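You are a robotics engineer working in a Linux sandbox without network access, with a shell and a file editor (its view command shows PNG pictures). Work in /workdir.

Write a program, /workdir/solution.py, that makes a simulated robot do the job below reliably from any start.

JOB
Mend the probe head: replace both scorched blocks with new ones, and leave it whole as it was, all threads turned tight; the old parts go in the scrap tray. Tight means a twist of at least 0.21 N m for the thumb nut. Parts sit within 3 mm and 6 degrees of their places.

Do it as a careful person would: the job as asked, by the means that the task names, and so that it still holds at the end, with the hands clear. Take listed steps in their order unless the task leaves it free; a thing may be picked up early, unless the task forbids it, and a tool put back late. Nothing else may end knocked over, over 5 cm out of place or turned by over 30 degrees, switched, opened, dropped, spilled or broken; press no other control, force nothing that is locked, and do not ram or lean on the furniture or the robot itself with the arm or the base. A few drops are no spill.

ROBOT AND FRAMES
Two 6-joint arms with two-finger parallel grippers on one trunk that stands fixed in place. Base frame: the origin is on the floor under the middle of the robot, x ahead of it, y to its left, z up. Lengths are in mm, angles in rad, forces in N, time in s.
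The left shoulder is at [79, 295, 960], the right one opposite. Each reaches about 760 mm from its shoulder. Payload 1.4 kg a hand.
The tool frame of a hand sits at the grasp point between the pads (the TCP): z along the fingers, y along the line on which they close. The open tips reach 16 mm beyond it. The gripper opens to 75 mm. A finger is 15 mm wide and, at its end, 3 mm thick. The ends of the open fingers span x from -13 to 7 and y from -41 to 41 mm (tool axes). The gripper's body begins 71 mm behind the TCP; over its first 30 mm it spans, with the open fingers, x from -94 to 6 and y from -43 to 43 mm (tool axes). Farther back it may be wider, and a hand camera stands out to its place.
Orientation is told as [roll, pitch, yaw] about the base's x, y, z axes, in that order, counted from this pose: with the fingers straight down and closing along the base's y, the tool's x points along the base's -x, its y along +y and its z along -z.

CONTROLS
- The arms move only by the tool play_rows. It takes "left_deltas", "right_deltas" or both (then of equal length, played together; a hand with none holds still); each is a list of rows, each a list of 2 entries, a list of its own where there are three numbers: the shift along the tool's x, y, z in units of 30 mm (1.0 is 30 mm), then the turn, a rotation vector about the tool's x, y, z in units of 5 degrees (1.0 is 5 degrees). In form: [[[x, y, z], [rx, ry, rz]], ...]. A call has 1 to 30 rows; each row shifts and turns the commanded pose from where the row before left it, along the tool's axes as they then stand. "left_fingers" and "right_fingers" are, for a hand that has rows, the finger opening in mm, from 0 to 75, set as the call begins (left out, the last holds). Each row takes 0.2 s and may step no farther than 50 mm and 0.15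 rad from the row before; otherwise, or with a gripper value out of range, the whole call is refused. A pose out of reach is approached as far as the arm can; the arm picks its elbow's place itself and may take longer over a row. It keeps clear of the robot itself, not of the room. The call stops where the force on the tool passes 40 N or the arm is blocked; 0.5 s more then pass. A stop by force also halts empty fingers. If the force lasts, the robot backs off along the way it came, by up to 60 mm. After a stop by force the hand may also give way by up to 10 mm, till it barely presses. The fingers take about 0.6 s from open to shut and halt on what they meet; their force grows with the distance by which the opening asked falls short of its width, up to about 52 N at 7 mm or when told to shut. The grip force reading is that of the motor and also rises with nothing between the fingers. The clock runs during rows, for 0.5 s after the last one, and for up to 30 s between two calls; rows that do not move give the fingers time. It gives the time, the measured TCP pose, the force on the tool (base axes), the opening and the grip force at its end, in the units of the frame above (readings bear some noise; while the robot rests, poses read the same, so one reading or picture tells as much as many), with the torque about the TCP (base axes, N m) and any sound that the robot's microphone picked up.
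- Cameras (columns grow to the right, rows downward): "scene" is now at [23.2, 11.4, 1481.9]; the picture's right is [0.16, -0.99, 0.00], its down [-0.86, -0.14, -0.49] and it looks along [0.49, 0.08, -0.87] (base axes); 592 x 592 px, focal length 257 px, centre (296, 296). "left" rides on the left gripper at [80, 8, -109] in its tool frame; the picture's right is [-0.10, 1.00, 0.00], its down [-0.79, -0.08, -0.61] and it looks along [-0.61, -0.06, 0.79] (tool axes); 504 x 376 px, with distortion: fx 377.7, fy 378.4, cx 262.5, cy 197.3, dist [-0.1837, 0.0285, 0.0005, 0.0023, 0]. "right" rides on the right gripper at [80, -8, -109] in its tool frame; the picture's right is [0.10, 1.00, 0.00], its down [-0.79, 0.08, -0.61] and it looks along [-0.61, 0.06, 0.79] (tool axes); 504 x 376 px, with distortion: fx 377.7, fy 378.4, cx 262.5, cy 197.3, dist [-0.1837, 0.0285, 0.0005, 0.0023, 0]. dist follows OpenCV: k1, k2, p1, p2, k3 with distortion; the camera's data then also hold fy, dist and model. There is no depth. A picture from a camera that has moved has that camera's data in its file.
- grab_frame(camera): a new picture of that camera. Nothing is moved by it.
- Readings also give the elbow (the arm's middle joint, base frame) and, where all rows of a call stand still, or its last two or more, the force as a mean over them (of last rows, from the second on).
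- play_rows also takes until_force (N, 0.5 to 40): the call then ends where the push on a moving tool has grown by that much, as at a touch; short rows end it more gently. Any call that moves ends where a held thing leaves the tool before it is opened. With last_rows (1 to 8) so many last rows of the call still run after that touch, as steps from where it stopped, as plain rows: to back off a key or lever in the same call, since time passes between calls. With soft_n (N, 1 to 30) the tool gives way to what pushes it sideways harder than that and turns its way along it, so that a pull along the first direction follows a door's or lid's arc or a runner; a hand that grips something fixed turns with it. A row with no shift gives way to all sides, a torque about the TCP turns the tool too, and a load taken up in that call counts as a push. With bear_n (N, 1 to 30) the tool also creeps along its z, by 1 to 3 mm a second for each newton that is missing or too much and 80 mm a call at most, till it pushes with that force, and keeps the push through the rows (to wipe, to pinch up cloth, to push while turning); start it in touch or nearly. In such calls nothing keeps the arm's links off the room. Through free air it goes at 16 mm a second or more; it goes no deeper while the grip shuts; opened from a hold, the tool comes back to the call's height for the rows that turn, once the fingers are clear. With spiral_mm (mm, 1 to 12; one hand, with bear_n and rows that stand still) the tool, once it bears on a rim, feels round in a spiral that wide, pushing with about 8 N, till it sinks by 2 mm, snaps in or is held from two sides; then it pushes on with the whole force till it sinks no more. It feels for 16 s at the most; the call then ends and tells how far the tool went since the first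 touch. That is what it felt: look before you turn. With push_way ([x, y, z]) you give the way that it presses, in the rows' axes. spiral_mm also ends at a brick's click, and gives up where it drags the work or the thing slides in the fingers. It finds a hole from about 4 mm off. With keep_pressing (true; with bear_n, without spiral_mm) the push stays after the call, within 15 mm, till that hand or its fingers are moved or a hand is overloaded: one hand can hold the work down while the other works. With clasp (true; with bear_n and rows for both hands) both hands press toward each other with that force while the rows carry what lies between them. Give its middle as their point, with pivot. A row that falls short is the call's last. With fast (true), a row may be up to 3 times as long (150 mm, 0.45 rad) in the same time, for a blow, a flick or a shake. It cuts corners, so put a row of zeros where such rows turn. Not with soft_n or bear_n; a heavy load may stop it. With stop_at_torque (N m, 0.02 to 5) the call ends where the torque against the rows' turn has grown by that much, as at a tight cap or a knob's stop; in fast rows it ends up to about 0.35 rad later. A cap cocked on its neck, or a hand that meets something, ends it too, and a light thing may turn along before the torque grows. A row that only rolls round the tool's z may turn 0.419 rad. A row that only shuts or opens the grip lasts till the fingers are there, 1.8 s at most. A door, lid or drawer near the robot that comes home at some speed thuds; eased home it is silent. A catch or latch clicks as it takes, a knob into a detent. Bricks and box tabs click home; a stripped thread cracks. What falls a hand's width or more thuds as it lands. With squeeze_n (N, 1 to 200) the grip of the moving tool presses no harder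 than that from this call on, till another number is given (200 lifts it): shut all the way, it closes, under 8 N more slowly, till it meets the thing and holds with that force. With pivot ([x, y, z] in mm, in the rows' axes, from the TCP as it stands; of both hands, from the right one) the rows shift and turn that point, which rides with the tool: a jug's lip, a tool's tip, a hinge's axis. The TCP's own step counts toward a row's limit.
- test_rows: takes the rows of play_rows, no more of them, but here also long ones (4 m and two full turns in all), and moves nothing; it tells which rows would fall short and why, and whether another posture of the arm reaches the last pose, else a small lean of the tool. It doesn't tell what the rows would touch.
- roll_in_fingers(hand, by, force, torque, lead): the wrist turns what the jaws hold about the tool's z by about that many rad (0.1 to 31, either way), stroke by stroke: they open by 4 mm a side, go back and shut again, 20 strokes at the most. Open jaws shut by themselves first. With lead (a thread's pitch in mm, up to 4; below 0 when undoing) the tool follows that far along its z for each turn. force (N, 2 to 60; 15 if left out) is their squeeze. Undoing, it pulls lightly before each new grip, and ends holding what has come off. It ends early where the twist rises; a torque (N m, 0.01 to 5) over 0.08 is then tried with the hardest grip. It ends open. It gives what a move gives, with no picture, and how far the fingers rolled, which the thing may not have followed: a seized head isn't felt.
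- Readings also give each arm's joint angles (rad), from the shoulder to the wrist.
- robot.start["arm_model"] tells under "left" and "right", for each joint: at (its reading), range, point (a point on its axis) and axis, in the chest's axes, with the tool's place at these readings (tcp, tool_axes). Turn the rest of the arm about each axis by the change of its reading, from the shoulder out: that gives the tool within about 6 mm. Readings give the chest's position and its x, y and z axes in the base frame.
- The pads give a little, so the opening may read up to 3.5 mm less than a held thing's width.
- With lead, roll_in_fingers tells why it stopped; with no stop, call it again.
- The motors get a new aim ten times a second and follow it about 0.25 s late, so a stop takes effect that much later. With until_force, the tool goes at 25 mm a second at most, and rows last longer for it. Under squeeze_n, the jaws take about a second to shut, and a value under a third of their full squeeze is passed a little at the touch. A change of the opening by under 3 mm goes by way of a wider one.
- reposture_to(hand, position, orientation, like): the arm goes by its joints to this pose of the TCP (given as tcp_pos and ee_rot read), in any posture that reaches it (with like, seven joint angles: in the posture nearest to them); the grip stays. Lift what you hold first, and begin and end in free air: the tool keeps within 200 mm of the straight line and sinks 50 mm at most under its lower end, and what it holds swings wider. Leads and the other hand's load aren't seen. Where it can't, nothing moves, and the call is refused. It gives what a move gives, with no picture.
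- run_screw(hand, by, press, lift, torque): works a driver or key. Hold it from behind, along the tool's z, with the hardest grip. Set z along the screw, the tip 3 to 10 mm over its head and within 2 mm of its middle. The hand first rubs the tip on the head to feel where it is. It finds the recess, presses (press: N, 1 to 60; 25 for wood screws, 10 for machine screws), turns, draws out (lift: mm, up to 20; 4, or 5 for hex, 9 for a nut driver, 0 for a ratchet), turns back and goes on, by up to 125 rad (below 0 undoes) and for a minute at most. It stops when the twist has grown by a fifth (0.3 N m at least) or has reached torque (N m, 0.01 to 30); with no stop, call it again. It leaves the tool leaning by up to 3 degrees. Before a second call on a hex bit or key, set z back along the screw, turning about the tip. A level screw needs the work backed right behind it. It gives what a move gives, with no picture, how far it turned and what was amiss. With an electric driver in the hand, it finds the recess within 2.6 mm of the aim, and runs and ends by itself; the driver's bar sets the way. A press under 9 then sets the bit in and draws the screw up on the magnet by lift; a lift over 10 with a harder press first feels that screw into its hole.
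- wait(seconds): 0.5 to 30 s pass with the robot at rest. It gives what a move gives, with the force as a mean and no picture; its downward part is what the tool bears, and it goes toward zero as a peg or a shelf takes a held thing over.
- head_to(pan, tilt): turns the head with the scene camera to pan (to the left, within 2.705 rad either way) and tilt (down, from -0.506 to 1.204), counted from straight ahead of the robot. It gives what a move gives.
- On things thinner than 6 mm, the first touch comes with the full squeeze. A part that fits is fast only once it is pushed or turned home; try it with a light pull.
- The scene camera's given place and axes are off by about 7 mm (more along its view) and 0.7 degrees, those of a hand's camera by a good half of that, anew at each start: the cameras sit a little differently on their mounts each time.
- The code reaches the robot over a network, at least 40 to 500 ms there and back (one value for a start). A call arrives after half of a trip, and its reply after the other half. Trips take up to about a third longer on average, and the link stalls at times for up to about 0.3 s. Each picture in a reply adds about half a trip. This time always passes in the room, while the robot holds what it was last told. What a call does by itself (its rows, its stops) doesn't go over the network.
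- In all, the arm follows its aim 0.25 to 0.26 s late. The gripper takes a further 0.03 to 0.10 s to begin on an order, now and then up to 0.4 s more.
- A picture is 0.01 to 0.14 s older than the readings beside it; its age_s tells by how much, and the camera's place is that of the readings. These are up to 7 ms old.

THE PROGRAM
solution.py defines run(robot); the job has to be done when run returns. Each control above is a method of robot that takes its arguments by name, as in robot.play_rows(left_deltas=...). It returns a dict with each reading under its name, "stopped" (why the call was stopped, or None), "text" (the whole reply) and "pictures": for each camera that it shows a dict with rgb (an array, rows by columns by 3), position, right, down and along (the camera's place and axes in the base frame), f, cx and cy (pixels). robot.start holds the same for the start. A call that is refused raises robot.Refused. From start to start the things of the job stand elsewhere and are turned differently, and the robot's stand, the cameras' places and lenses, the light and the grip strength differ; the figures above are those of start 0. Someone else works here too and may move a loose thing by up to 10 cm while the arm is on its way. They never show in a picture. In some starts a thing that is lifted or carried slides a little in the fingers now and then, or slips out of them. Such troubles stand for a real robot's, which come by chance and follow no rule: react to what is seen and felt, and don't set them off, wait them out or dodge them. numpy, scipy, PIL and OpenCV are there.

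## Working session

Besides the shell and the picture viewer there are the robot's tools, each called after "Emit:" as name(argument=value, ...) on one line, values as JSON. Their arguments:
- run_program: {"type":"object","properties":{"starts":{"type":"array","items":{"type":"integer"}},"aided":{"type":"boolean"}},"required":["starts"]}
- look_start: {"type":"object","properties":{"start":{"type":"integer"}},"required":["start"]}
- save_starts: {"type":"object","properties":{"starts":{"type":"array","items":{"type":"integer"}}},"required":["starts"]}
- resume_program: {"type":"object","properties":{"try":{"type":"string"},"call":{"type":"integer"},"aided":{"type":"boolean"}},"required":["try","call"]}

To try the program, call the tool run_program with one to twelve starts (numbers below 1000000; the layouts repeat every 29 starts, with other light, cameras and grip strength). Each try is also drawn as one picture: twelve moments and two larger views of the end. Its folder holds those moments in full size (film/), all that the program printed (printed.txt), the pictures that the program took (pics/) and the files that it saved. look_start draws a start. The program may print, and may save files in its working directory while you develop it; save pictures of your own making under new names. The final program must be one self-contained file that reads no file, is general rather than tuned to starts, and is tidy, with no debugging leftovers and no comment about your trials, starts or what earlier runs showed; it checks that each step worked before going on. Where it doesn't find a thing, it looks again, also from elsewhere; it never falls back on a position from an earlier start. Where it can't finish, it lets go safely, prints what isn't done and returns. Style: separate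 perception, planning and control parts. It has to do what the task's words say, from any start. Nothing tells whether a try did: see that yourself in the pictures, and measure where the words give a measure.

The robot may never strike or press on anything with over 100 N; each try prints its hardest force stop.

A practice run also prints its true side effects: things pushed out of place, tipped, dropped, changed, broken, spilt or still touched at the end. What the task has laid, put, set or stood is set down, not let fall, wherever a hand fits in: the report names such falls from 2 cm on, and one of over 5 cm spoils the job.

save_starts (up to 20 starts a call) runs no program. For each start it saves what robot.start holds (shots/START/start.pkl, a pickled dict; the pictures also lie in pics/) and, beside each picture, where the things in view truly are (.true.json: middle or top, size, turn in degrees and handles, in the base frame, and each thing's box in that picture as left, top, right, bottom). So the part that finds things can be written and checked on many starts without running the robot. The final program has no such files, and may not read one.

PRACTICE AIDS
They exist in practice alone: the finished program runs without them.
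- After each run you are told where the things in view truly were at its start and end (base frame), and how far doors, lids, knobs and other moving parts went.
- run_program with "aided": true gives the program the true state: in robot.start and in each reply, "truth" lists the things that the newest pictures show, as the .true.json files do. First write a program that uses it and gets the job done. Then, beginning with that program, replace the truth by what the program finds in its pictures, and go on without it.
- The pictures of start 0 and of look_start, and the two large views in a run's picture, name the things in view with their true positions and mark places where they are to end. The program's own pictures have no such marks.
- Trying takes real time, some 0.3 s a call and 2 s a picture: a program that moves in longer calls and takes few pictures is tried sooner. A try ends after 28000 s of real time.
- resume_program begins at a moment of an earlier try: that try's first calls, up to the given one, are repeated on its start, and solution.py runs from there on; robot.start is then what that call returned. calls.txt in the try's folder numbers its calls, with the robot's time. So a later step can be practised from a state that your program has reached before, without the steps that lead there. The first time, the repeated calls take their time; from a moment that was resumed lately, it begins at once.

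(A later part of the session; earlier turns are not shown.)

```bash
cd /workdir; cat src/a_geometry.py src/b_vision.py
```

```text
import math

import cv2
import numpy as np
from scipy.spatial.transform import Rotation

# =============================================================================
# Geometry. Lengths are in mm, poses are 4 x 4 matrices.
# =============================================================================

UP = np.array([0.0, 0.0, 1.0])
FINGERS_DOWN = np.diag([-1.0, 1.0, -1.0])
DEG = math.pi / 180


def pose(position=(0, 0, 0), axes=None):
    matrix = np.eye(4)
    matrix[:3, 3] = position
    if axes is not None:
        matrix[:3, :3] = axes
    return matrix


def inverse(matrix):
    return pose(-matrix[:3, :3].T @ matrix[:3, 3], matrix[:3, :3].T)


def apply(matrix, points):
    return np.asarray(points, float) @ matrix[:3, :3].T + matrix[:3, 3]


def turn(vector):
    return Rotation.from_rotvec(np.array(vector, float)).as_matrix()


def turn_vector(axes):
    return Rotation.from_matrix(axes[:3, :3]).as_rotvec()


def upright(position, yaw=0.0):
    return pose(position, turn(UP * yaw))


def yaw_of(matrix):
    return math.atan2(matrix[1, 0], matrix[0, 0])


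def lean_of(matrix):
    return math.acos(min(1.0, max(-1.0, matrix[2, 2])))


def wrap(angle, period=2 * math.pi):
    return (angle + period / 2) % period - period / 2


def shifted(matrix, shift):
    return pose(matrix[:3, 3] + shift, matrix[:3, :3])


def unit(vectors):
    return vectors / np.maximum(np.linalg.norm(vectors, axis=-1, keepdims=True), 1e-9)


def twist_pose(twist):
    """The small motion given by a shift and a turn about the origin."""
    spin = turn(twist[3:])
    return pose(turn(twist[3:] / 2) @ twist[:3], spin)


def freedom(frame, shifts, turns):
    """Twists (6 x n) along and about the axes of a frame, one standard deviation each."""
    shifts, turns = np.broadcast_to(shifts, 3), np.broadcast_to(turns, 3)
    columns = []
    for axis, shift, angle in zip(frame[:3, :3].T, shifts, turns):
        if shift:
            columns.append(np.r_[axis, 0, 0, 0] * shift)
        if angle:
            columns.append(np.r_[np.cross(frame[:3, 3], axis), axis] * angle)
    return np.array(columns).T
# =============================================================================
# Perception, part 1: pictures, and fitting the edges of a known shape to them
# =============================================================================

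# Colours as (log red/green, log blue/green): the middle and the spread.
COLOURS = {
    "orange": ((0.55, -1.05), (0.22, 0.50)),
    "brass": ((0.28, -1.20), (0.22, 0.55)),
    "beige": ((0.04, -0.27), (0.11, 0.15)),
    "grey": ((0.00, 0.00), (0.13, 0.14)),
    "blue": ((-0.85, 0.58), (0.55, 0.20)),
    "bench": ((-0.42, 0.22), (0.25, 0.14)),
    "green": ((-0.90, -0.65), (0.45, 0.30)),
    "red": ((1.45, -0.05), (0.50, 0.40)),
    "dark": ((0.02, -0.03), (0.22, 0.20)),
}


class Picture:
    """One camera picture with its lens and its colour maps."""

    def __init__(self, data, cast=(0.0, 0.0)):
        self.rgb = np.asarray(data["rgb"], np.float32)
        self.height, self.width = self.rgb.shape[:2]
        self.focal = np.array([data["f"], data.get("fy", data["f"])], float)
        self.centre = np.array([data["cx"], data["cy"]], float)
        self.dist = np.array(data.get("dist", np.zeros(5)), float)
        axes = np.column_stack([data["right"], data["down"], data["along"]])
        self.given_pose = pose(data["position"], Rotation.from_matrix(axes).as_matrix())
        self.smooth = cv2.GaussianBlur(self.rgb, (0, 0), 0.7)
        logs = np.log(self.smooth + 4.0)
        self.chroma = np.dstack([logs[..., 0] - logs[..., 1], logs[..., 2] - logs[..., 1]]) - np.float32(cast)
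        self.hidden = np.zeros((self.height, self.width), bool)
        self.maps = {}

    def colour(self, name):
        """How well each pixel matches a colour, from 0 to 1."""
        if name not in self.maps:
            if name is None:
                self.maps[name] = np.ones((self.height, self.width), np.float32)
            else:
                middle, spread = COLOURS[name]
                far = (((self.chroma - np.float32(middle)) / np.float32(spread)) ** 2).sum(axis=2)
                if name == "dark":
                    far = far + (self.smooth.mean(axis=2) / 65) ** 4
                self.maps[name] = 1 / (1 + (far / 2) ** 2)
        return self.maps[name]

    def project(self, points):
        """Pixels of points given in the camera's frame."""
        flat = points[..., :2] / np.maximum(points[..., 2:], 1.0)
        flat = flat * np.minimum(1, 1.3 / np.maximum(np.linalg.norm(flat, axis=-1, keepdims=True), 1e-9)) \
            if self.dist.any() else flat
        x, y = flat[..., 0], flat[..., 1]
        k1, k2, p1, p2, k3 = self.dist
        r2 = x * x + y * y
        radial = 1 + r2 * (k1 + r2 * (k2 + r2 * k3))
        bent = np.stack([x * radial + 2 * p1 * x * y + p2 * (r2 + 2 * x * x),
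                         y * radial + 2 * p2 * x * y + p1 * (r2 + 2 * y * y)], axis=-1)
        return bent * self.focal + self.centre

    def rays(self, pixels):
        """Directions in the camera's frame that the pixels look along."""
        matrix = np.array([[self.focal[0], 0, self.centre[0]], [0, self.focal[1], self.centre[1]], [0, 0, 1]])
        flat = cv2.undistortPointsIter(np.asarray(pixels, float).reshape(-1, 1, 2), matrix, self.dist, None, None,
                                       (cv2.TERM_CRITERIA_COUNT, 15, 0)).reshape(-1, 2)
        return np.column_stack([flat, np.ones(len(flat))])

    def shows(self, pixels, border=3):
        """Which pixels lie in the picture and clear of the fingers."""
        x, y = np.rint(pixels[..., 0]).astype(int), np.rint(pixels[..., 1]).astype(int)
        inside = (x >= border) & (y >= border) & (x < self.width - border) & (y < self.height - border)
        return inside & ~self.hidden[np.clip(y, 0, self.height - 1), np.clip(x, 0, self.width - 1)]

    def motion(self, points, twists):
        """Pixel shifts (n x 2 x k) of the points under each of the twists."""
        moves = twists[:3].T[None] + np.cross(twists[3:].T[None], points[:, None])
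        return (self.project(points[:, None] + 0.01 * moves) - self.project(points)[:, None]).transpose(0, 2, 1) * 100


def sample(image, pixels):
    pixels = np.asarray(pixels, np.float32)
    grid = pixels.reshape(len(pixels), -1, 2)
    values = cv2.remap(image, grid[..., 0], grid[..., 1], cv2.INTER_LINEAR, borderMode=cv2.BORDER_REPLICATE)
    return values.reshape(pixels.shape[:-1] + image.shape[2:])


class Shape:
    """Points on the edges of a rigid thing, and the convex solids that can hide them.

    Each point has the edge's direction, the normals of the two faces that meet there, the ways into
    those faces, and the thing's colour.
    """

    FIELDS = ("points", "along", "normals", "inward", "colours", "alone")

    def __init__(self):
        self.points, self.along = np.zeros((0, 3)), np.zeros((0, 3))
        self.normals, self.inward = np.zeros((0, 2, 3)), np.zeros((0, 2, 3))
        self.colours, self.alone = np.zeros(0, object), np.zeros(0, bool)
        self.solids = []

    def edge(self, start, end, normals, inward, colour, alone, step):
        start, end = np.array(start, float), np.array(end, float)
        count = max(1, round(np.linalg.norm(end - start) / step))
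        part = Shape()
        part.points = start + np.outer((np.arange(count) + 0.5) / count, end - start)
        part.along = np.tile(unit(end - start), (count, 1))
        part.normals, part.inward = np.tile(normals, (count, 1, 1)), np.tile(inward, (count, 1, 1))
        part.colours, part.alone = np.full(count, colour, object), np.full(count, alone)
        return self.add(part)

    def prism(self, outline, low, high, colour, edges="top bottom sides", hole=False, alone=True, step=3.0,
              corner=0.0):
        """An upright prism over a counter-clockwise outline. Alone: its surroundings have another colour."""
        outline = np.column_stack([outline, np.zeros(len(outline))])
        ways = unit(np.roll(outline, -1, axis=0) - outline)
        outward = np.cross(ways, UP) * (-1 if hole else 1)
        for i, (a, b) in enumerate(zip(outline, np.roll(outline, -1, axis=0))):
            a_in, b_in, out = a + ways[i] * corner, b - ways[i] * corner, outward[i]
            if "top" in edges:
                second = np.zeros(3) if hole else out
                self.edge(a_in + UP * high, b_in + UP * high, [UP, second], [-out, -UP], colour, alone, step)
            if "bottom" in edges:
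                self.edge(a_in + UP * low, b_in + UP * low, [-UP, out], [-out, UP], colour, alone, step)
            if "sides" in edges:
                self.edge(a + UP * (low + 1), a + UP * (high - 1), [outward[i - 1], out], [-ways[i - 1], ways[i]],
                          colour, alone, step)
        if not hole:
            normals = np.vstack([outward, UP, -UP])
            self.solids.append((normals, np.r_[(outward * outline).sum(axis=1), high, -low]))
        return self

    def add(self, other, place=None, only_hiding=False):
        place = np.eye(4) if place is None else place
        axes = place[:3, :3].T
        if not only_hiding:
            moved = (apply(place, other.points), other.along @ axes, other.normals @ axes, other.inward @ axes,
                     other.colours, other.alone)
            for field, values in zip(self.FIELDS, moved):
                setattr(self, field, np.concatenate([getattr(self, field), values]))
        self.solids += [(n @ axes, d + n @ axes @ place[:3, 3]) for n, d in other.solids]
        return self

    def hides(self, eye, points, skin=0.4):
        """Which points a solid hides from the eye."""
        hidden = np.zeros(len(points), bool)
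        for normals, offsets in self.solids:
            room = offsets - skin - normals @ eye
            rate = (points - eye) @ normals.T
            with np.errstate(divide="ignore", invalid="ignore"):
                cross = room / rate
            enter = np.where(rate < 0, cross, 0).max(axis=1)
            leave = np.where(rate >= 0, cross, 1).min(axis=1)
            hidden |= np.maximum(enter, 0) < np.minimum(leave, 1)
        return hidden


def rectangle(length, width, x=0.0, y=0.0):
    return np.array([[-1, -1], [1, -1], [1, 1], [-1, 1]]) * [length / 2, width / 2] + [x, y]


def circle(radius, x=0.0, y=0.0, sides=20):
    angles = np.arange(sides) * 2 * math.pi / sides
    return np.column_stack([np.cos(angles), np.sin(angles)]) * radius + [x, y]


class Outline:
    """The edge points of a shape that a picture should show, for one pose in the camera's frame."""

    def __init__(self, picture, shape, place, border=3):
        eye = inverse(place)[:3, 3]
        facing = np.einsum("nfk,nk->nf", shape.normals, unit(eye - shape.points))
        front = facing > 0.12
        points = apply(place, shape.points)
        pixels = picture.project(points)
        keep = front.any(axis=1) & (points[:, 2] > 25) & (picture.shows(pixels, border) if border else True)
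        index = np.flatnonzero(keep)
        index = index[~shape.hides(eye, shape.points[index])]
        self.index, self.points, self.pixels = index, points[index], pixels[index]
        self.crease = front[index].all(axis=1)
        self.colours, self.alone = shape.colours[index], shape.alone[index] & ~self.crease
        self.along = unit(picture.project(apply(place, shape.points[index] + shape.along[index])) - self.pixels)
        across = self.along[:, ::-1] * [1, -1]
        inward = shape.inward[index, facing[index].argmax(axis=1)]
        inner = picture.project(apply(place, shape.points[index] + inward)) - self.pixels
        self.across = across * np.where((across * inner).sum(axis=1) > 0, -1, 1)[:, None]

    def __len__(self):
        return len(self.index)

    def edges_near(self, picture, reach, count=3):
        """Offsets along each outward normal of the likeliest picture edges, and their strengths."""
        steps = np.arange(-reach - 3, reach + 4, dtype=np.float32)
        lines = self.pixels[:, None] + steps[None, :, None] * self.across[:, None]
        profile = sum(sample(picture.smooth, lines + side * self.along[:, None]) for side in (-1.2, 0, 1.2)) / 3
        match = np.zeros(lines.shape[:2], np.float32)
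        for name in set(self.colours):
            chosen = self.colours == name
            match[chosen] = sample(picture.colour(name), lines[chosen])
        slope = np.linalg.norm(profile[:, 2:] - profile[:, :-2], axis=2)
        contrast = slope[:, 2:-2] / (profile[:, 3:-3].mean(axis=2) + 25)
        inner, outer = np.maximum(match[:, :-6], match[:, 1:-5]), match[:, 6:]
        fits = inner * np.where(self.crease[:, None], outer, np.where(self.alone[:, None], 1 - 0.8 * outer, 1))
        before, here, after = slope[:, 1:-3], slope[:, 2:-2], slope[:, 3:-1]
        peak = (here >= before) & (here > after) & picture.shows(lines[:, 3:-3], 2)
        strength = peak * fits * contrast ** 2 / (contrast ** 2 + 0.12 ** 2)
        offsets = steps[3:-3] + 0.5 * (before - after) / np.minimum(before - 2 * here + after, -1e-6)
        best = np.argsort(-strength, axis=1)[:, :count]
        strength = np.take_along_axis(strength, best, 1)
        return np.where(strength > 0, np.take_along_axis(offsets, best, 1), 0), strength


class Fit:
    """A shape's pose in the camera's frame, with the measures of how far it can be trusted."""

    def __init__(self, place, support, count, information, outline=None, offsets=None, weights=None):
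        self.place, self.support, self.count, self.information = place, support, count, information
        self.outline, self.offsets, self.weights = outline, offsets, weights


def search_shape(picture, shape, place, twists, rounds=4, tries=1200):
    """Finds a shape roughly, by drawing poses and keeping those whose outline sits on its colours."""
    random = np.random.default_rng(0)
    spread = np.eye(twists.shape[1])
    total = np.zeros(twists.shape[1])
    start = place
    for _ in range(rounds):
        outline = Outline(picture, shape, place, border=0)
        chosen = np.flatnonzero(outline.alone & (np.abs(outline.pixels - picture.centre) < picture.width * 0.6).all(1))
        if len(chosen) < 8:
            break
        chosen = random.permutation(chosen)[:220]
        motion = picture.motion(outline.points[chosen], twists)
        draws = random.normal(size=(tries, len(total))) @ spread.T
        draws[0] = 0
        moves = np.einsum("nak,tk->nta", motion, draws)
        gap = float(np.clip(0.22 * np.sqrt((moves ** 2).mean()), 1.5, 6))
        pixels = outline.pixels[chosen, None] + moves
        step = gap * outline.across[chosen, None]
        score = np.zeros(pixels.shape[:2])
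        for name in set(outline.colours[chosen]):
            rows = outline.colours[chosen] == name
            blurred = cv2.GaussianBlur(picture.colour(name), (0, 0), gap * 0.6)
            score[rows] = sample(blurred, pixels[rows] - step[rows]) - sample(blurred, pixels[rows] + step[rows])
        score = np.where(picture.shows(pixels), score, 0.1).mean(axis=0) - 0.003 * ((draws + total) ** 2).sum(axis=1)
        elite = draws[np.argsort(-score)[:tries // 40]]
        middle = elite[:tries // 150].mean(axis=0)
        total = total + middle
        spread = np.linalg.cholesky(1.3 * np.cov(elite.T).reshape(len(total), -1) + 0.03 * spread @ spread.T)
        place = twist_pose(twists @ total) @ start
    return place


def fit_shape(picture, shape, guess, twists, start=None, reaches=(12, 6, 4)):
    """Draws a shape's edges onto those of the picture. The twists tell how far the guess may be off."""
    size = twists.shape[1]
    values = np.zeros(size)
    if start is not None:
        change = start @ inverse(guess)
        spin = turn_vector(change)
        values = np.linalg.lstsq(twists, np.r_[turn(-spin / 2) @ change[:3, 3], spin], rcond=None)[0]
    result = Fit(guess, 0.0, 0, np.eye(size))
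    for reach in reaches:
        outline = Outline(picture, shape, twist_pose(twists @ values) @ guess)
        if len(outline) < 6:
            return Fit(guess, 0.0, 0, np.eye(size))
        offsets, strength = outline.edges_near(picture, reach)
        slopes = np.einsum("na,nak->nk", outline.across, picture.motion(outline.points, twists))
        change = np.zeros(size)
        for window in np.geomspace(reach / 2, max(0.8, reach / 6), 6):
            misses = offsets - (slopes @ change)[:, None]
            weights = strength * np.exp(-0.5 * (misses / window) ** 2)
            weights /= weights.sum(axis=1, keepdims=True) + 0.12
            trust = 1 / (1.5 + 0.5 * window ** 2)
            information = trust * (slopes.T * weights.sum(axis=1)) @ slopes + np.eye(size)
            change = np.linalg.solve(information, trust * slopes.T @ (weights * offsets).sum(axis=1) - values)
        values = values + change
        found = weights.sum(axis=1)
        result = Fit(twist_pose(twists @ values) @ guess, float(found.mean()), float(found.sum()), information,
                     outline, (weights * offsets).sum(axis=1) / np.maximum(found, 1e-6), found)
    return result
```

```bash
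cd /workdir; cat src/c_models.py src/e_kinematics.py
```

```text
# =============================================================================
# Perception, part 2: the shapes of the parts and of the fingers
# The head's frame: x along the row of sockets, y away from its label, z up from the bench.
# Each loose part has its origin in the middle of its underside.
# =============================================================================

BENCH_Z = 720.0
BASE_TOP = 15.0
PLATE_SIZE = (224.0, 52.0, 8.0)
PLATE_SEAT = 33.0
NUT_RADIUS, NUT_HEIGHT = 15.0, 17.0
NUT_SEAT = 41.0
STUD_X = (-94.0, 94.0)
SOCKET_X = (-57.0, -19.0, 19.0, 57.0)
BLOCK_SIZE = (30.0, 24.0, 38.0)
BLOCK_SEAT = 8.0
FULL_OPENING = 75.0

# The outlines of the right hand's fingers as its camera sees them, when shut; the left hand is their mirror image.
FINGER_OUTLINES = (
    (-1, [[-43.6, -1.4, -26.0], [-8.8, 0.3, 14.2], [3.9, -0.1, 18.4], [5.6, -2.5, 17.7], [5.5, -7.6, -10.3],
          [5.5, -22.3, -45.8], [4.1, -24.4, -49.6], [3.5, -24.8, -63.8]],
     [[5.0, -26.0, -100.0], [5.0, 38.0, -100.0], [5.0, 38.0, -59.0], [5.0, -1.0, -59.0]]),
    (1, [[-49.5, 2.2, -32.4], [-7.1, -0.1, 15.2], [5.5, 0.3, 17.5], [4.9, 3.6, 17.8], [6.0, 7.4, -10.2],
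         [6.2, 24.9, -52.5], [4.8, 26.3, -57.4]],
     [[-60.0, 27.0, -70.0], [-70.0, 1.0, -60.0]]),
)


def base_shape():
    shape = Shape().prism(rectangle(236, 100), 6, BASE_TOP, "beige", "top", corner=4)
    shape.prism(rectangle(236, 115, 0, -7.5), 0, 5.7, "grey", "top", corner=2, step=4)
    return shape.prism(rectangle(280, 24), 0, 3, "grey", "top", corner=1)


def plate_shape():
    shape = Shape().prism(rectangle(*PLATE_SIZE[:2]), 0, PLATE_SIZE[2], "orange", "top bottom", corner=4)
    for x in SOCKET_X:
        shape.prism(rectangle(25.6, 13.6, x), 0, PLATE_SIZE[2], "orange", "top", hole=True, corner=2)
    return shape


def nut_shape():
    shape = Shape().prism(circle(NUT_RADIUS, sides=32), 0, NUT_HEIGHT, "brass", "top", alone=False)
    return shape.prism(circle(4.3, sides=12), 0, NUT_HEIGHT, "brass", "top", hole=True, alone=False)


def finger_polygons(side, opening):
    """For each finger, in the tool's frame: the corners of its clear outline and those of its root."""
    mirror = [1, 1 if side == "right" else -1, 1]
    return [[(np.array(corners) + [0, way * opening / 2, 0]) * mirror for corners in parts]
            for way, *parts in FINGER_OUTLINES]


def finger_shape(side, opening):
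    shape = Shape()
    for corners, _ in finger_polygons(side, opening):
        middle = corners.mean(axis=0)
        for start, end in zip(corners, corners[1:]):
            shape.edge(start, end, [[0.6, 0, -0.8], [0, 0, 0]], [unit(middle - (start + end) / 2), UP], "dark", True,
                       2.5)
    return shape


def hide_fingers(picture, side, opening, tool_in_camera):
    mask = np.zeros((picture.height, picture.width), np.uint8)
    for corners, root in finger_polygons(side, opening):
        ring = np.vstack([corners, root, corners[:1]])
        dense = np.concatenate([np.linspace(a, b, 6) for a, b in zip(ring, ring[1:])])
        cv2.fillPoly(mask, [np.rint(picture.project(apply(tool_in_camera, dense))).astype(np.int32)], 1)
    rail = picture.project(apply(tool_in_camera, [[0, 0, -70]]))[0, 1]
    mask[int(rail):] = 1
    picture.hidden = cv2.dilate(mask, np.ones((5, 5), np.uint8)) > 0


def find_tool(picture, side, opening, guess):
    """The tool's pose in the frame of its own camera, from the fingers' outlines."""
    shape = finger_shape(side, opening)
    twists = freedom(np.eye(4), (2.5, 2.5, 5), 0.3 * DEG)
    best = None
    for depth in (0, -8, 8, -15, 15):
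        rough = search_shape(picture, shape, shifted(guess, UP * depth), twists)
        fit = fit_shape(picture, shape, guess, twists, rough)
        best = fit if best is None or fit.support > best.support else best
        if best.support > 0.72:
            break
    return best
# =============================================================================
# Planning, part 1: the arms' kinematics, and how their readings differ from the truth
# =============================================================================


def spins(axis, angles):
    """Turn matrices about one axis, for an array of angles."""
    cross = np.cross(np.eye(3), axis)
    angles = np.asarray(angles)[..., None, None]
    return np.eye(3) + np.sin(angles) * cross + (1 - np.cos(angles)) * (cross @ cross)


def rotate(axes, vectors):
    return (axes @ np.asarray(vectors)[..., None])[..., 0]


def angle_about(axis, start, end):
    flat = (start * end).sum(-1) - (start * axis).sum(-1) * (end * axis).sum(-1)
    return np.arctan2((np.cross(start, end) * axis).sum(-1), flat)


def hand_pose(position, yaw, tilt=0.0):
    """Fingers down and pointing along the yaw by the tilt; they close level, across the yaw."""
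    return pose(position, turn(UP * yaw) @ turn([0, -tilt, 0]) @ FINGERS_DOWN)


class Linkage:
    """One arm's chain: a swivel, three parallel joints, and a wrist of two crossing ones."""

    def __init__(self, model, chest):
        self.used = [i for i, axis in enumerate(model["axis"]) if np.linalg.norm(axis) > 0.5]
        self.home = np.array(model["at"])[self.used]
        self.limits = np.array(model["range"])[self.used]
        self.points = apply(chest, np.array(model["point"])[self.used])
        self.axes = unit(np.array(model["axis"])[self.used] @ chest[:3, :3].T)
        self.tool = chest @ pose(model["tcp"], Rotation.from_matrix(np.transpose(model["tool_axes"])).as_matrix())
        self.wrist = self.points[5] + self.axes[5] * (self.axes[5] @ (self.points[4] - self.points[5]))
        self.shoulder = self.points[0]

    def chain(self, joints):
        """The tool's pose, and a point on each joint's axis with that axis, for rows of joint angles."""
        joints = np.asarray(joints)
        axes, shift = np.eye(3), np.zeros(3)
        points, ways = [], []
        for i in range(6):
            step = spins(self.axes[i], joints[..., i] - self.home[i])
            shift = shift + rotate(axes, self.points[i] - step @ self.points[i])
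            axes = axes @ step
            points.append(axes @ self.points[i] + shift)
            ways.append(axes @ self.axes[i])
        tool = np.tile(np.eye(4), joints.shape[:-1] + (1, 1))
        tool[..., :3, :3], tool[..., :3, 3] = axes @ self.tool[:3, :3], axes @ self.tool[:3, 3] + shift
        return tool, np.stack(points, -2), np.stack(ways, -2)

    def solve(self, tools):
        """Joint angles for rows of tool poses, and how far each lies inside the joints' ranges (rad)."""
        swivel, normal = self.axes[0], self.axes[1]
        change = tools[..., :3, :3] @ self.tool[:3, :3].T
        wrist = tools[..., :3, 3] + change @ (self.wrist - self.tool[:3, 3]) - self.shoulder
        first = angle_about(swivel, self.wrist - self.shoulder, wrist)
        change, wrist = spins(swivel, -first) @ change, rotate(spins(swivel, -first), wrist) + self.shoulder
        last_axis = change @ self.axes[5]
        sense = np.sign(np.cross(normal, self.axes[5]) @ self.axes[4])
        pitch = angle_about(normal, self.axes[4], sense * np.cross(normal, last_axis))
        change = spins(normal, -pitch) @ change
        fifth = angle_about(self.axes[4], self.axes[5], change @ self.axes[5])
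        sixth = angle_about(self.axes[5], self.axes[4], spins(self.axes[4], -fifth) @ change @ self.axes[4])
        span = wrist - spins(normal, pitch) @ (self.wrist - self.points[3]) - self.points[1]
        upper, fore = self.points[2] - self.points[1], self.points[3] - self.points[2]
        bend = ((span ** 2).sum(-1) - upper @ upper - fore @ fore) / (2 * np.linalg.norm(upper) * np.linalg.norm(fore))
        rest = angle_about(normal, upper, fore)
        third = np.sign(rest) * np.arccos(np.clip(bend, -1, 1)) - rest
        second = angle_about(normal, upper + spins(normal, third) @ fore, span)
        joints = self.home + np.stack([first, second, third, pitch - second - third, fifth, sixth], -1)
        middle = self.limits.mean(axis=1)
        joints = middle + wrap(joints - middle)
        room = np.minimum(joints - self.limits[:, 0], self.limits[:, 1] - joints)
        room[..., 2] = np.minimum(room[..., 2], 0.4 * np.arccos(np.clip(bend, -1, 1)) - np.maximum(bend - 1, 0) * 5)
        return joints, room.min(axis=-1)


class Calibration:
    """Learns from pictures how the tool's true pose differs from its readings, over all postures."""

    SCATTER = np.r_[[0.9] * 3, [0.2 * DEG] * 3]

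    def __init__(self, linkage):
        self.linkage = linkage
        size = self.features(linkage.home).shape[-1]
        self.information, self.evidence, self.weights = np.eye(size), np.zeros(size), np.zeros(size)

    def features(self, joints):
        """The error (shift, turn) at the tool for each cause: joint offsets, sag, the tool's and the arm's mount."""
        tool, points, ways = self.linkage.chain(joints)
        place, axes = tool[..., None, :3, 3], np.swapaxes(tool[..., :3, :3], -1, -2)
        joint = np.concatenate([np.cross(ways, place - points), ways], -1)
        world, none = np.broadcast_to(np.eye(3), axes.shape), np.zeros(axes.shape)
        causes = [joint * np.array([1, 1, 1.5, 2.5, 2.5, 3])[:, None] * DEG, joint * joint[..., 2:3] / 400 * DEG,
                  np.concatenate([axes, none], -1), np.concatenate([none, axes], -1) * 0.3 * DEG,
                  np.concatenate([world, none], -1) * 8,
                  np.concatenate([np.cross(world, place - [400, 0, 780]), world], -1) * DEG]
        return np.swapaxes(np.concatenate(causes, -2), -1, -2)

    def error(self, joints):
        return self.features(joints) @ self.weights

    def doubt(self, joints):
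        features = self.features(joints)
        return features @ np.linalg.solve(self.information, features.T) + np.diag(self.SCATTER ** 2)

    def learn(self, joints, error, information):
        features = self.features(joints)
        trust = np.linalg.solve(np.eye(6) + information @ np.diag(self.SCATTER ** 2), information)
        self.information += features.T @ trust @ features
        self.evidence += features.T @ trust @ error
        self.weights = np.linalg.solve(self.information, self.evidence)


def corrected(tools, errors):
    """Poses moved by errors (shift, turn about the pose's own origin) given in the base's axes."""
    tools = np.array(tools)
    tools[..., :3, 3] += errors[..., :3]
    spin = Rotation.from_rotvec(errors[..., 3:].reshape(-1, 3)).as_matrix().reshape(tools[..., :3, :3].shape)
    tools[..., :3, :3] = spin @ tools[..., :3, :3]
    return tools


def difference(target, start):
    """The error (shift, turn) that takes one pose to another."""
    return np.r_[target[:3, 3] - start[:3, 3], turn_vector(target[:3, :3] @ start[:3, :3].T)]


def straight(start, end, step=20.0, angle=0.1):
    """Poses on the straight way to the end, without the start."""
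    change = difference(end, start)
    count = max(1, math.ceil(max(np.linalg.norm(change[:3]) / step, np.linalg.norm(change[3:]) / angle)))
    return corrected(np.tile(start, (count, 1, 1)), np.outer(np.arange(1, count + 1) / count, change))
```

```bash
cd /workdir; cat src/g_arm.py dev/dl.py dev/x1.py dev/rec.py dev/ba.py dev/mont.py
```

```text
# =============================================================================
# Control, part 1: moving one arm and keeping track of where its hand truly is
# =============================================================================

ROW_SHIFT, ROW_TURN, ROWS_PER_CALL = 30.0, 5 * DEG, 30


class Trouble(Exception):
    """A step did not work out."""


class Link:
    """The robot, with its newest readings."""

    def __init__(self, robot):
        self.robot, self.readings = robot, robot.start

    def call(self, name, **arguments):
        try:
            reply = getattr(self.robot, name)(**arguments)
        except self.robot.Refused as refusal:
            raise Trouble(f"{name} was refused: {refusal}") from refusal
        if "left_tcp_pos" in reply:
            self.readings = reply
        return reply

    def picture(self, camera):
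        return self.call("grab_frame", camera=camera)["pictures"][camera]


class Arm:
    """One arm. Poses are true ones in the base frame, unless they are called read or commanded."""

    def __init__(self, link, side):
        self.link, self.side = link, side
        start = link.robot.start
        chest = pose(start["chest position"], Rotation.from_matrix(np.transpose(start["chest axes"])).as_matrix())
        self.linkage = Linkage(start["arm_model"][side], chest)
        self.calibration = Calibration(self.linkage)
        self.command = self.read()
        self.tool_in_camera = inverse(Picture(start["pictures"][side]).given_pose) @ self.read()
        self.cast = (0.0, 0.0)
        self.local_error, self.local_place = np.zeros(6), self.read()

    def reading(self, name):
        return np.array(self.link.readings[f"{self.side}_{name}"], float)

    def joints(self):
        return self.reading("joint angles")[self.linkage.used]

    def opening(self):
        return float(self.reading("gripper_width"))

    def read(self):
        axes = Rotation.from_euler("xyz", self.reading("ee_rot")).as_matrix() @ FINGERS_DOWN
        return pose(self.reading("tcp_pos"), axes)

    def error(self, joints, read):
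        """The calibration's error, with what the last picture showed beyond it while the hand stays near."""
        far = (np.linalg.norm(read[..., :3, 3] - self.local_place[:3, 3], axis=-1) / 120
               + np.linalg.norm(read[..., :3, :3] - self.local_place[:3, :3], axis=(-1, -2)))
        return self.calibration.error(joints) + np.exp(-far ** 2)[..., None] * self.local_error

    def where(self):
        return corrected(self.read(), self.error(self.joints(), self.read()))

    def aim(self, targets):
        """For true poses: the poses to command, their joint angles, and the room left in the joints."""
        read = np.array(targets)
        for _ in range(3):
            read = corrected(targets, -self.error(self.linkage.solve(read)[0], read))
        return (read, *self.linkage.solve(read))

    def camera(self):
        return self.where() @ inverse(self.tool_in_camera)

    def look(self):
        picture = Picture(self.link.picture(self.side), self.cast)
        hide_fingers(picture, self.side, self.opening(), self.tool_in_camera)
        return picture

    def doubt(self, factor=1.0):
        """How far off the hand's pose may be, as twists in the camera's frame."""
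        columns = np.linalg.cholesky(self.calibration.doubt(self.joints())) * factor
        axes = self.camera()[:3, :3].T
        shifts, turns = axes @ columns[:3], axes @ columns[3:]
        return np.vstack([shifts + np.cross(self.tool_in_camera[:3, 3], turns.T).T, turns])

    def fix_on(self, picture, shape, place):
        """Finds the hand's true pose from a picture of a shape whose place is known. Tells whether it could."""
        guess, twists = inverse(self.camera()) @ place, self.doubt(1.5)
        fit = fit_shape(picture, shape, guess, twists)
        if fit.support < 0.62 or np.abs(twists[3:]).max() > DEG:
            other = fit_shape(picture, shape, guess, twists, search_shape(picture, shape, guess, twists))
            fit = max(fit, other, key=lambda each: each.support)
        if fit.support < 0.45 or fit.count < 25:
            return False
        error = difference(place @ inverse(fit.place) @ self.tool_in_camera, self.read())
        scale = np.linalg.inv(np.linalg.cholesky(self.calibration.doubt(self.joints())) * 1.5)
        self.calibration.learn(self.joints(), error, scale.T @ (fit.information - np.eye(6)) @ scale)
        self.local_error, self.local_place = error - self.calibration.error(self.joints()), self.read()
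        return True

    def play(self, commands, fingers=None, rest=0, **options):
        """Runs the commanded pose through the given ones. Gives the reason if that ended early, else None."""
        commands = list(commands)
        commands += [commands[-1] if commands else self.command] * rest
        for first in range(0, len(commands), ROWS_PER_CALL):
            rows = []
            for command in commands[first:first + ROWS_PER_CALL]:
                step = inverse(self.command) @ command
                rows.append([(step[:3, 3] / ROW_SHIFT).tolist(), (turn_vector(step) / ROW_TURN).tolist()])
                self.command = command
            arguments = {f"{self.side}_deltas": rows, **options}
            if fingers is not None:
                arguments[f"{self.side}_fingers"] = float(fingers)
            reply = self.link.call("play_rows", **arguments)
            if reply["stopped"] or "out of reach" in reply["text"]:
                self.command = self.read()
                return reply["stopped"] or "out of reach"
        return None

    def move(self, target, step=20.0, **options):
        return self.play(straight(self.command, self.aim(target)[0], step), **options)

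    def nudge(self, change, step=20.0, **options):
        """Moves the commanded pose by a shift and a turn, whatever the hand is doing."""
        change = np.r_[change, 0, 0, 0][:6]
        return self.play(straight(self.command, corrected(self.command, change), step), **options)

    def settle(self, target, within=0.7, angle=0.6 * DEG, tries=6):
        """Leads the command on until the hand, which trails it, is at the target. Only for free air."""
        for _ in range(tries):
            miss = difference(target, self.where())
            if np.linalg.norm(miss[:3]) < within and np.linalg.norm(miss[3:]) < angle:
                return True
            if self.nudge(miss * 0.9):
                return False
        return False

    def set_fingers(self, opening, **options):
        return self.play([], fingers=opening, rest=1, **options)
"""dev loader: executes src parts in one namespace"""
import glob,pickle,sys,json,time
for _f in sorted(glob.glob('/workdir/src/[a-z]_*.py')):
    exec(compile(open(_f).read(),_f,'exec'))
sys.path.insert(0,'/workdir/dev')
from mont import mont
np.set_printoptions(suppress=True,precision=2,linewidth=170)
def readpose(o,h): return pose(o[h+'_tcp_pos'],Rotation.from_euler('xyz',o[h+'_ee_rot']).as_matrix()@FINGERS_DOWN)
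def draw(pic,items,scale=2,gamma=0.7):
    im=(255*(pic.rgb[...,::-1]/255)**gamma).astype(np.uint8)
    im=cv2.resize(im,None,fx=scale,fy=scale,interpolation=cv2.INTER_CUBIC)
    for shape,place,col in items:
        o=Outline(pic,shape,place)
        for p in o.pixels:
            cv2.circle(im,(int(((p[0]+.5)*scale-.5)*16),int(((p[1]+.5)*scale-.5)*16)),12,col,-1,cv2.LINE_AA,4)
    return im
def logpics(run):
    """(hand, picture data, last readings, truth)"""
    L=pickle.load(open(run+'/log.pkl','rb'));out=[];last=None
    for n,k,o in L:
        if 'left_tcp_pos' in o: last=o
        if n=='grab_frame': out.append((k['camera'],o['pictures'][k['camera']],last,o.get('truth')))
    return out
from dl import *
from rec import *
def head(plate=True,nuts=(0,1)):
    S=base_shape()
    if plate: S.add(plate_shape(),pose([0,0,33]))
    for i in nuts: S.add(nut_shape(),pose([STUD_X[i],0,41]))
    return S
def st(a,tag=''):
    o=a.link.readings
    print(f'[{len(a.link.robot.log)-1}] {tag} t={o["clock"]} lag',difference(a.read(),a.command)[:3],difference(a.read(),a.command)[3:]/DEG,'F',a.reading('ft_force'),'T',a.reading('torque'),'w',a.opening(),a.reading('grasp_force'),extra(o))
def tool(a):
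    pic=Picture(a.link.picture(a.side));f=find_tool(pic,a.side,a.opening(),a.tool_in_camera);a.tool_in_camera=f.place;print('tool',f.support)
def truth(a,name):
    t=a.link.call('grab_frame',camera=a.side)['truth']
    return [(x['centre'],x['yaw'],x['tilt']) for x in t if x['name']==name]
def jmove(a,T):
    q0=a.joints();q1=a.aim(T)[1];n=int(np.abs(q1-q0).max()/.07)+2
    return a.play(a.linkage.chain(np.linspace(q0,q1,n+1)[1:])[0])
"""dev: recording wrapper"""
import pickle
class Rec:
    def __init__(s,r): s.r=r;s.start=r.start;s.Refused=r.Refused;s.log=[('start',{},r.start)]
    def __getattr__(s,n):
        def f(**k):
            o=getattr(s.r,n)(**k);s.log.append((n,k,o));return o
        return f
    def save(s): pickle.dump(s.log,open('log.pkl','wb'))
def extra(o):
    skip=('clock','left_','right_','chest','head pan','left joints','right joints')
    return ' | '.join(l for l in o['text'].split('\n') if not l.startswith(skip))
from dl import *
def bundle(make,par,free,views,iters=8,reaches=(6,4),verbose=True):
    """views: list of [pic,guess,twists,place]; make(par)->Shape with constant point count"""
    for it in range(iters):
        S=make(par); D=[]
        for k in free:
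            p=dict(par);p[k]+=0.01;S2=make(p)
            if len(S2.points)!=len(S.points):
                p[k]-=0.02;S2=make(p);D.append(-(S2.points-S.points)*100)
            else: D.append((S2.points-S.points)*100)
        D=np.stack(D,1)
        H=np.eye(len(free))*0.05;b=np.zeros(len(free));sup=[];rs=[]
        for v in views:
            pic,g,tw,pl=v
            f=fit_shape(pic,S,g,tw,pl,reaches=(6,)); v[3]=f.place
            o=Outline(pic,S,f.place); reach=reaches[0] if it<iters//2 else reaches[1]
            off,st=o.edges_near(pic,reach)
            w=st*np.exp(-.5*(off/(reach/2.5))**2); w/=w.sum(1,keepdims=True)+.12
            W=w.sum(1); r=(w*off).sum(1)/np.maximum(W,1e-6)
            A=np.einsum('na,nak->nk',o.across,pic.motion(o.points,tw))
            dP=D[o.index]@f.place[:3,:3].T
            B=np.einsum('na,nka->nk',o.across,(pic.project(o.points[:,None]+.01*dP)-o.pixels[:,None])*100)
            Haa=(A.T*W)@A+np.eye(A.shape[1])*2;Hab=(A.T*W)@B
            H+=(B.T*W)@B-Hab.T@np.linalg.solve(Haa,Hab); b+=(B.T*W)@r-Hab.T@np.linalg.solve(Haa,(A.T*W)@r)
            sup.append(W.mean());rs.append(np.sqrt((W*r*r).sum()/W.sum()))
        d=np.linalg.solve(H,b)
        for k,x in zip(free,d): par[k]+=float(np.clip(x,-2,2))
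    sd=np.sqrt(np.diag(np.linalg.inv(H)))
    if verbose: print('support',np.mean(sup).round(2),'rms',np.mean(rs).round(2),' '.join(f'{k}={par[k]:.2f}({s:.2f})' for k,s in zip(free,sd)))
    return par
def ortho(pic,place,z,x=(-150,150),y=(-80,60),s=5):
    X,Y=np.meshgrid(np.arange(x[0],x[1],1/s),np.arange(y[1],y[0],-1/s))
    P=apply(place,np.stack([X,Y,0*X+z],-1)); px=pic.project(P).astype(np.float32)
    im=cv2.remap(pic.rgb,px[...,0],px[...,1],cv2.INTER_CUBIC)
    im=(255*(np.clip(im[...,::-1],0,255)/255)**.7).astype(np.uint8).copy()
    for a in range(int(np.ceil(x[0]/10))*10,x[1],10):
        for b in range(int(np.ceil(y[0]/10))*10,y[1],10):
            cv2.circle(im,(int((a-x[0])*s),int((y[1]-b)*s)),2 if a%50==0 or b%50==0 else 1,(0,0,255) if a%50==0 or b%50==0 else (255,255,0),-1)
    return im
def crude(pic):
    pic.hidden=cv2.dilate(((pic.smooth.max(2)<50)&(np.arange(376)[:,None]>135)).astype(np.uint8),np.ones((3,3)))>0
import sys,cv2,numpy as np
def mont(ims,cols,out,scale=1,labels=None):
    h=max(i.shape[0] for i in ims);w=max(i.shape[1] for i in ims)
    rows=(len(ims)+cols-1)//cols
    M=np.zeros((rows*h,cols*w,3),np.uint8)
    for k,i in enumerate(ims):
        i=i.copy()
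        if labels: cv2.putText(i,str(labels[k]),(4,16),cv2.FONT_HERSHEY_SIMPLEX,0.5,(0,255,255),1)
        M[k//cols*h:k//cols*h+i.shape[0],k%cols*w:k%cols*w+i.shape[1]]=i
    if scale!=1: M=cv2.resize(M,None,fx=scale,fy=scale,interpolation=cv2.INTER_CUBIC if scale>1 else cv2.INTER_AREA)
    cv2.imwrite(out,M)
if __name__=='__main__':
    out=sys.argv[1];cols=int(sys.argv[2]);sc=float(sys.argv[3])
    fs=sys.argv[4:]
    mont([cv2.imread(f) for f in fs],cols,out,sc,['/'.join(f.split('/')[-3:]).replace('/pics','')[-28:] for f in fs])
```

View /workdir/start0/pics/000_scene.png

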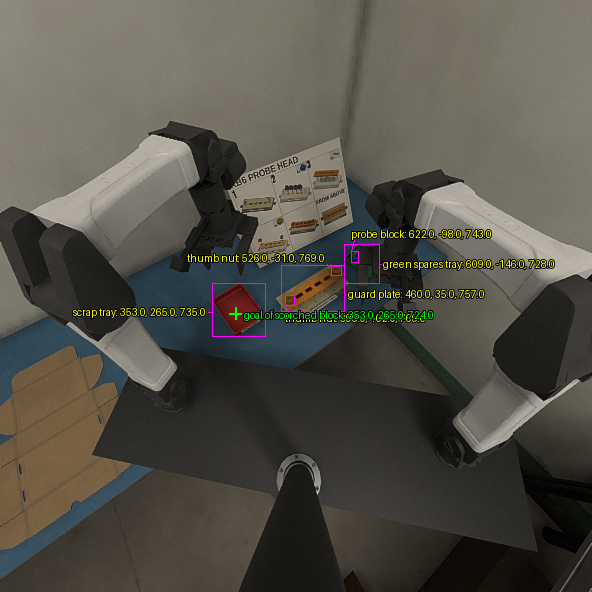

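```bash
cd /workdir; ls v runs/005_start23 runs/005_start23/pics runs/007_start14; cat runs/007_start14/calls.txt | tail -30; tail -20 runs/007_start14/printed.txt; python -c "
import json;print(json.dumps(json.load(open('shots/0/pics/000_scene.true.json')))[:5000])"
```

```text
runs/005_start23:
calls.txt
film
film.png
log.pkl
pics
printed.txt
solution.py

runs/005_start23/pics:
000_left.json
000_left.png
000_right.json
000_right.png
000_scene.json
000_scene.png
003_right.json
003_right.png
006_right.json
006_right.png
008_right.json
008_right.png
010_right.json
010_right.png
013_right.json
013_right.png
015_right.json
015_right.png
017_right.json
017_right.png
020_right.json
020_right.png
022_right.json
022_right.png
025_right.json
025_right.png
027_right.json
027_right.png
029_right.json
029_right.png
032_right.json
032_right.png
034_right.json
034_right.png
036_right.json
036_right.png
039_right.json
039_right.png
041_right.json
041_right.png
043_right.json
043_right.png
045_right.json
045_right.png
048_right.json
048_right.png
050_right.json
050_right.png
052_right.json
052_right.png
055_right.json
055_right.png
057_right.json
057_right.png
059_right.json
059_right.png
062_right.json
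062_right.png
064_right.json
064_right.png
066_right.json
066_right.png
069_right.json
069_right.png
071_right.json
071_right.png
073_right.json
073_right.png

runs/007_start14:
calls.txt
film
film.png
log.pkl
pics
printed.txt
solution.py

v:
a.png
b.png
err.pkl
p23.pkl
90 93.6 s play_rows
91 94.5 s play_rows
92 95.5 s play_rows
93 96.4 s play_rows
94 97.3 s play_rows
95 98.3 s play_rows
96 99.2 s play_rows
97 100.2 s play_rows
98 100.4 s grab_frame
99 101.5 s play_rows
100 101.7 s grab_frame
101 102.8 s play_rows
102 103.8 s play_rows
103 104.7 s play_rows
104 105.6 s play_rows
105 106.5 s play_rows
106 107.4 s play_rows
107 108.3 s play_rows
108 109.3 s play_rows
109 110.2 s play_rows
110 111.2 s play_rows
111 112.1 s play_rows
112 113.0 s play_rows
113 113.3 s grab_frame
114 114.3 s play_rows
115 115.2 s play_rows
116 152.9 s roll_in_fingers
117 153.2 s grab_frame
118 191.7 s roll_in_fingers
119 192.0 s grab_frame
[100]  t=101.5 lag [0.   0.65 1.26] [-0.15  0.03  0.11] F [-0.4 -0.5  1.5] T [0.01 0.01 0.01] w 44.1 0.1 
[101] z=61.3 t=102.8 lag [-0.1   0.25  1.26] [-0.04  0.09  0.  ] F [-1.2  0.2  1.8] T [ 0.02 -0.02 -0.01] w 44.1 0.1 
[102] z=59.9 t=103.8 lag [-0.1   0.45  0.86] [-0.01  0.14  0.12] F [-0.7 -0.1  1.1] T [0.04 0.06 0.  ] w 44.1 0.1 
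[103] z=59.7 t=104.7 lag [ 0.   -0.25  1.66] [-0.11 -0.    0.  ] F [-0.1  0.   1. ] T [ 0.02  0.02 -0.05] w 44.1 0.0 
[104] z=58.7 t=105.6 lag [-0.1  -0.15  1.66] [-0.11 -0.    0.  ] F [0.7 1.1 3.2] T [0.04 0.01 0.02] w 44.1 0.1 
[105] z=58.5 t=106.5 lag [0.2  0.35 2.46] [-0.15  0.03  0.11] F [-1.5  1.3  4. ] T [ 0.03 -0.05  0.03] w 44.1 0.1 
[106] z=58.2 t=107.4 lag [-0.3   0.25  3.16] [-0.04  0.09  0.  ] F [-1.7  0.5  7.1] T [ 0.13 -0.1   0.03] w 44.1 0.0 
[107] z=57.9 t=108.3 lag [0.1  0.75 3.76] [0.06 0.23 0.12] F [-1.6  1.3  9.3] T [ 0.08 -0.08 -0.09] w 44.1 0.0 
[108] z=57.9 t=109.3 lag [0.1  0.75 4.86] [0.12 0.32 0.12] F [-1.1  0.5 10.1] T [ 0.15 -0.11  0.01] w 44.1 0.1 
[109] z=57.7 t=110.2 lag [0.   0.85 5.56] [0.12 0.32 0.12] F [-1.3  0.1 12.6] T [ 0.11 -0.17 -0.03] w 44.1 0.0 
[110] z=57.5 t=111.2 lag [-0.4   0.45  6.36] [0.12 0.32 0.  ] F [ 2.1 -0.9 15.4] T [ 0.13 -0.07 -0.02] w 44.1 0.1 
[111] z=57.2 t=112.1 lag [-0.3   0.95  7.06] [0.12 0.32 0.12] F [ 2.3 -1.5 18. ] T [ 0.19 -0.11 -0.02] w 44.1 0.0 
[112] z=56.9 t=113.0 lag [-0.4   0.95  7.76] [0.19 0.42 0.12] F [-0.1 -0.8 18.8] T [ 0.13 -0.11  0.01] w 44.1 0.1 
z seen 58.45017719836619
True
[115]  t=115.2 lag [ 0.31  0.31 -1.02] [ 0.01  0.03 -0.24] F [ 0.2  0.  -0.4] T [-0.03  0.02  0.02] w 44.1 0.0 
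[116] z=71.6 t=152.9 lag [0. 0. 0.] [0. 0. 0.] F [ 0.2 -0.1  0.6] T [0.   0.   0.01] w 45.2 0.1 fingers rolled: -6.283 | strokes: 4
[([322.0, 102.0, 771.0], -52.0, 0), ([455.0, -31.0, 769.0], -45.0, 0)]
[118] z=79.4 t=191.7 lag [0. 0. 0.] [0. 0. 0.] F [-1.5  0.   0.2] T [ 0.02 -0.02  0.02] w 0.0 26.3 fingers rolled: -4.887 | strokes: 3 | stopped: the grip shut on nothing
[([322.0, 102.0, 772.0], -141.0, 0), ([455.0, -31.0, 769.0], -45.0, 0)]
{"time_s": 0.0, "things": [{"name": "guard plate", "centre": [460.0, 35.0, 757.0], "size": [224.0, 52.0, 8.0], "yaw": -45.0, "tilt": 0, "foot_top_z": [753.0, 761.0], "box": [281, 265, 344, 311]}, {"name": "probe block", "centre": [592.0, -173.0, 743.0], "size": [30.0, 24.0, 38.0], "yaw": 57.0, "tilt": 0, "foot_top_z": [724.0, 762.0]}, {"name": "probe block", "centre": [446.0, 49.0, 747.0], "size": [30.0, 24.0, 38.0], "yaw": -45.0, "tilt": 0, "foot_top_z": [728.0, 766.0]}, {"name": "probe block", "centre": [622.0, -98.0, 743.0], "size": [30.0, 24.0, 38.0], "yaw": 129.0, "tilt": 0, "foot_top_z": [724.0, 762.0], "box": [351, 251, 358, 262]}, {"name": "probe block", "centre": [500.0, -5.0, 747.0], "size": [30.0, 24.0, 38.0], "yaw": -45.0, "tilt": 0, "foot_top_z": [728.0, 766.0]}, {"name": "thumb nut", "centre": [393.0, 102.0, 769.0], "size": [30.0, 30.0, 17.0], "yaw": -45.0, "tilt": 0, "foot_top_z": [761.0, 778.0], "box": [285, 295, 294, 305]}, {"name": "thumb nut", "centre": [526.0, -31.0, 769.0], "size": [30.0, 30.0, 17.0], "yaw": -45.0, "tilt": 0, "foot_top_z": [761.0, 778.0], "box": [331, 266, 341, 275]}, {"name": "scorched block", "centre": [419.0, 76.0, 747.0], "size": [30.0, 24.0, 38.0], "yaw": -45.0, "tilt": 0, "foot_top_z": [728.0, 766.0]}, {"name": "scorched block", "centre": [473.0, 22.0, 747.0], "size": [30.0, 24.0, 38.0], "yaw":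 -45.0, "tilt": 0, "foot_top_z": [728.0, 766.0]}, {"name": "scrap tray", "top": [353.0, 265.0, 724.0], "size": [100.0, 140.0], "yaw": -43.0}, {"name": "scrap tray", "centre": [353.0, 265.0, 735.0], "size": [110.0, 150.0, 30.0], "yaw": -43.0, "tilt": 0, "foot_top_z": [720.0, 750.0], "box": [212, 283, 265, 336]}, {"name": "green spares tray", "centre": [609.0, -146.0, 728.0], "size": [100.0, 150.0, 16.0], "yaw": -33.0, "tilt": 0, "foot_top_z": [720.0, 736.0], "box": [344, 244, 379, 283]}]}
```

```bash
cd /workdir; python dev/mont.py v/a.png 3 1.2 runs/005_start23/pics/0{06,15,29,41,55,59,64,69,73}_right.png
```

```text
(no output)
```

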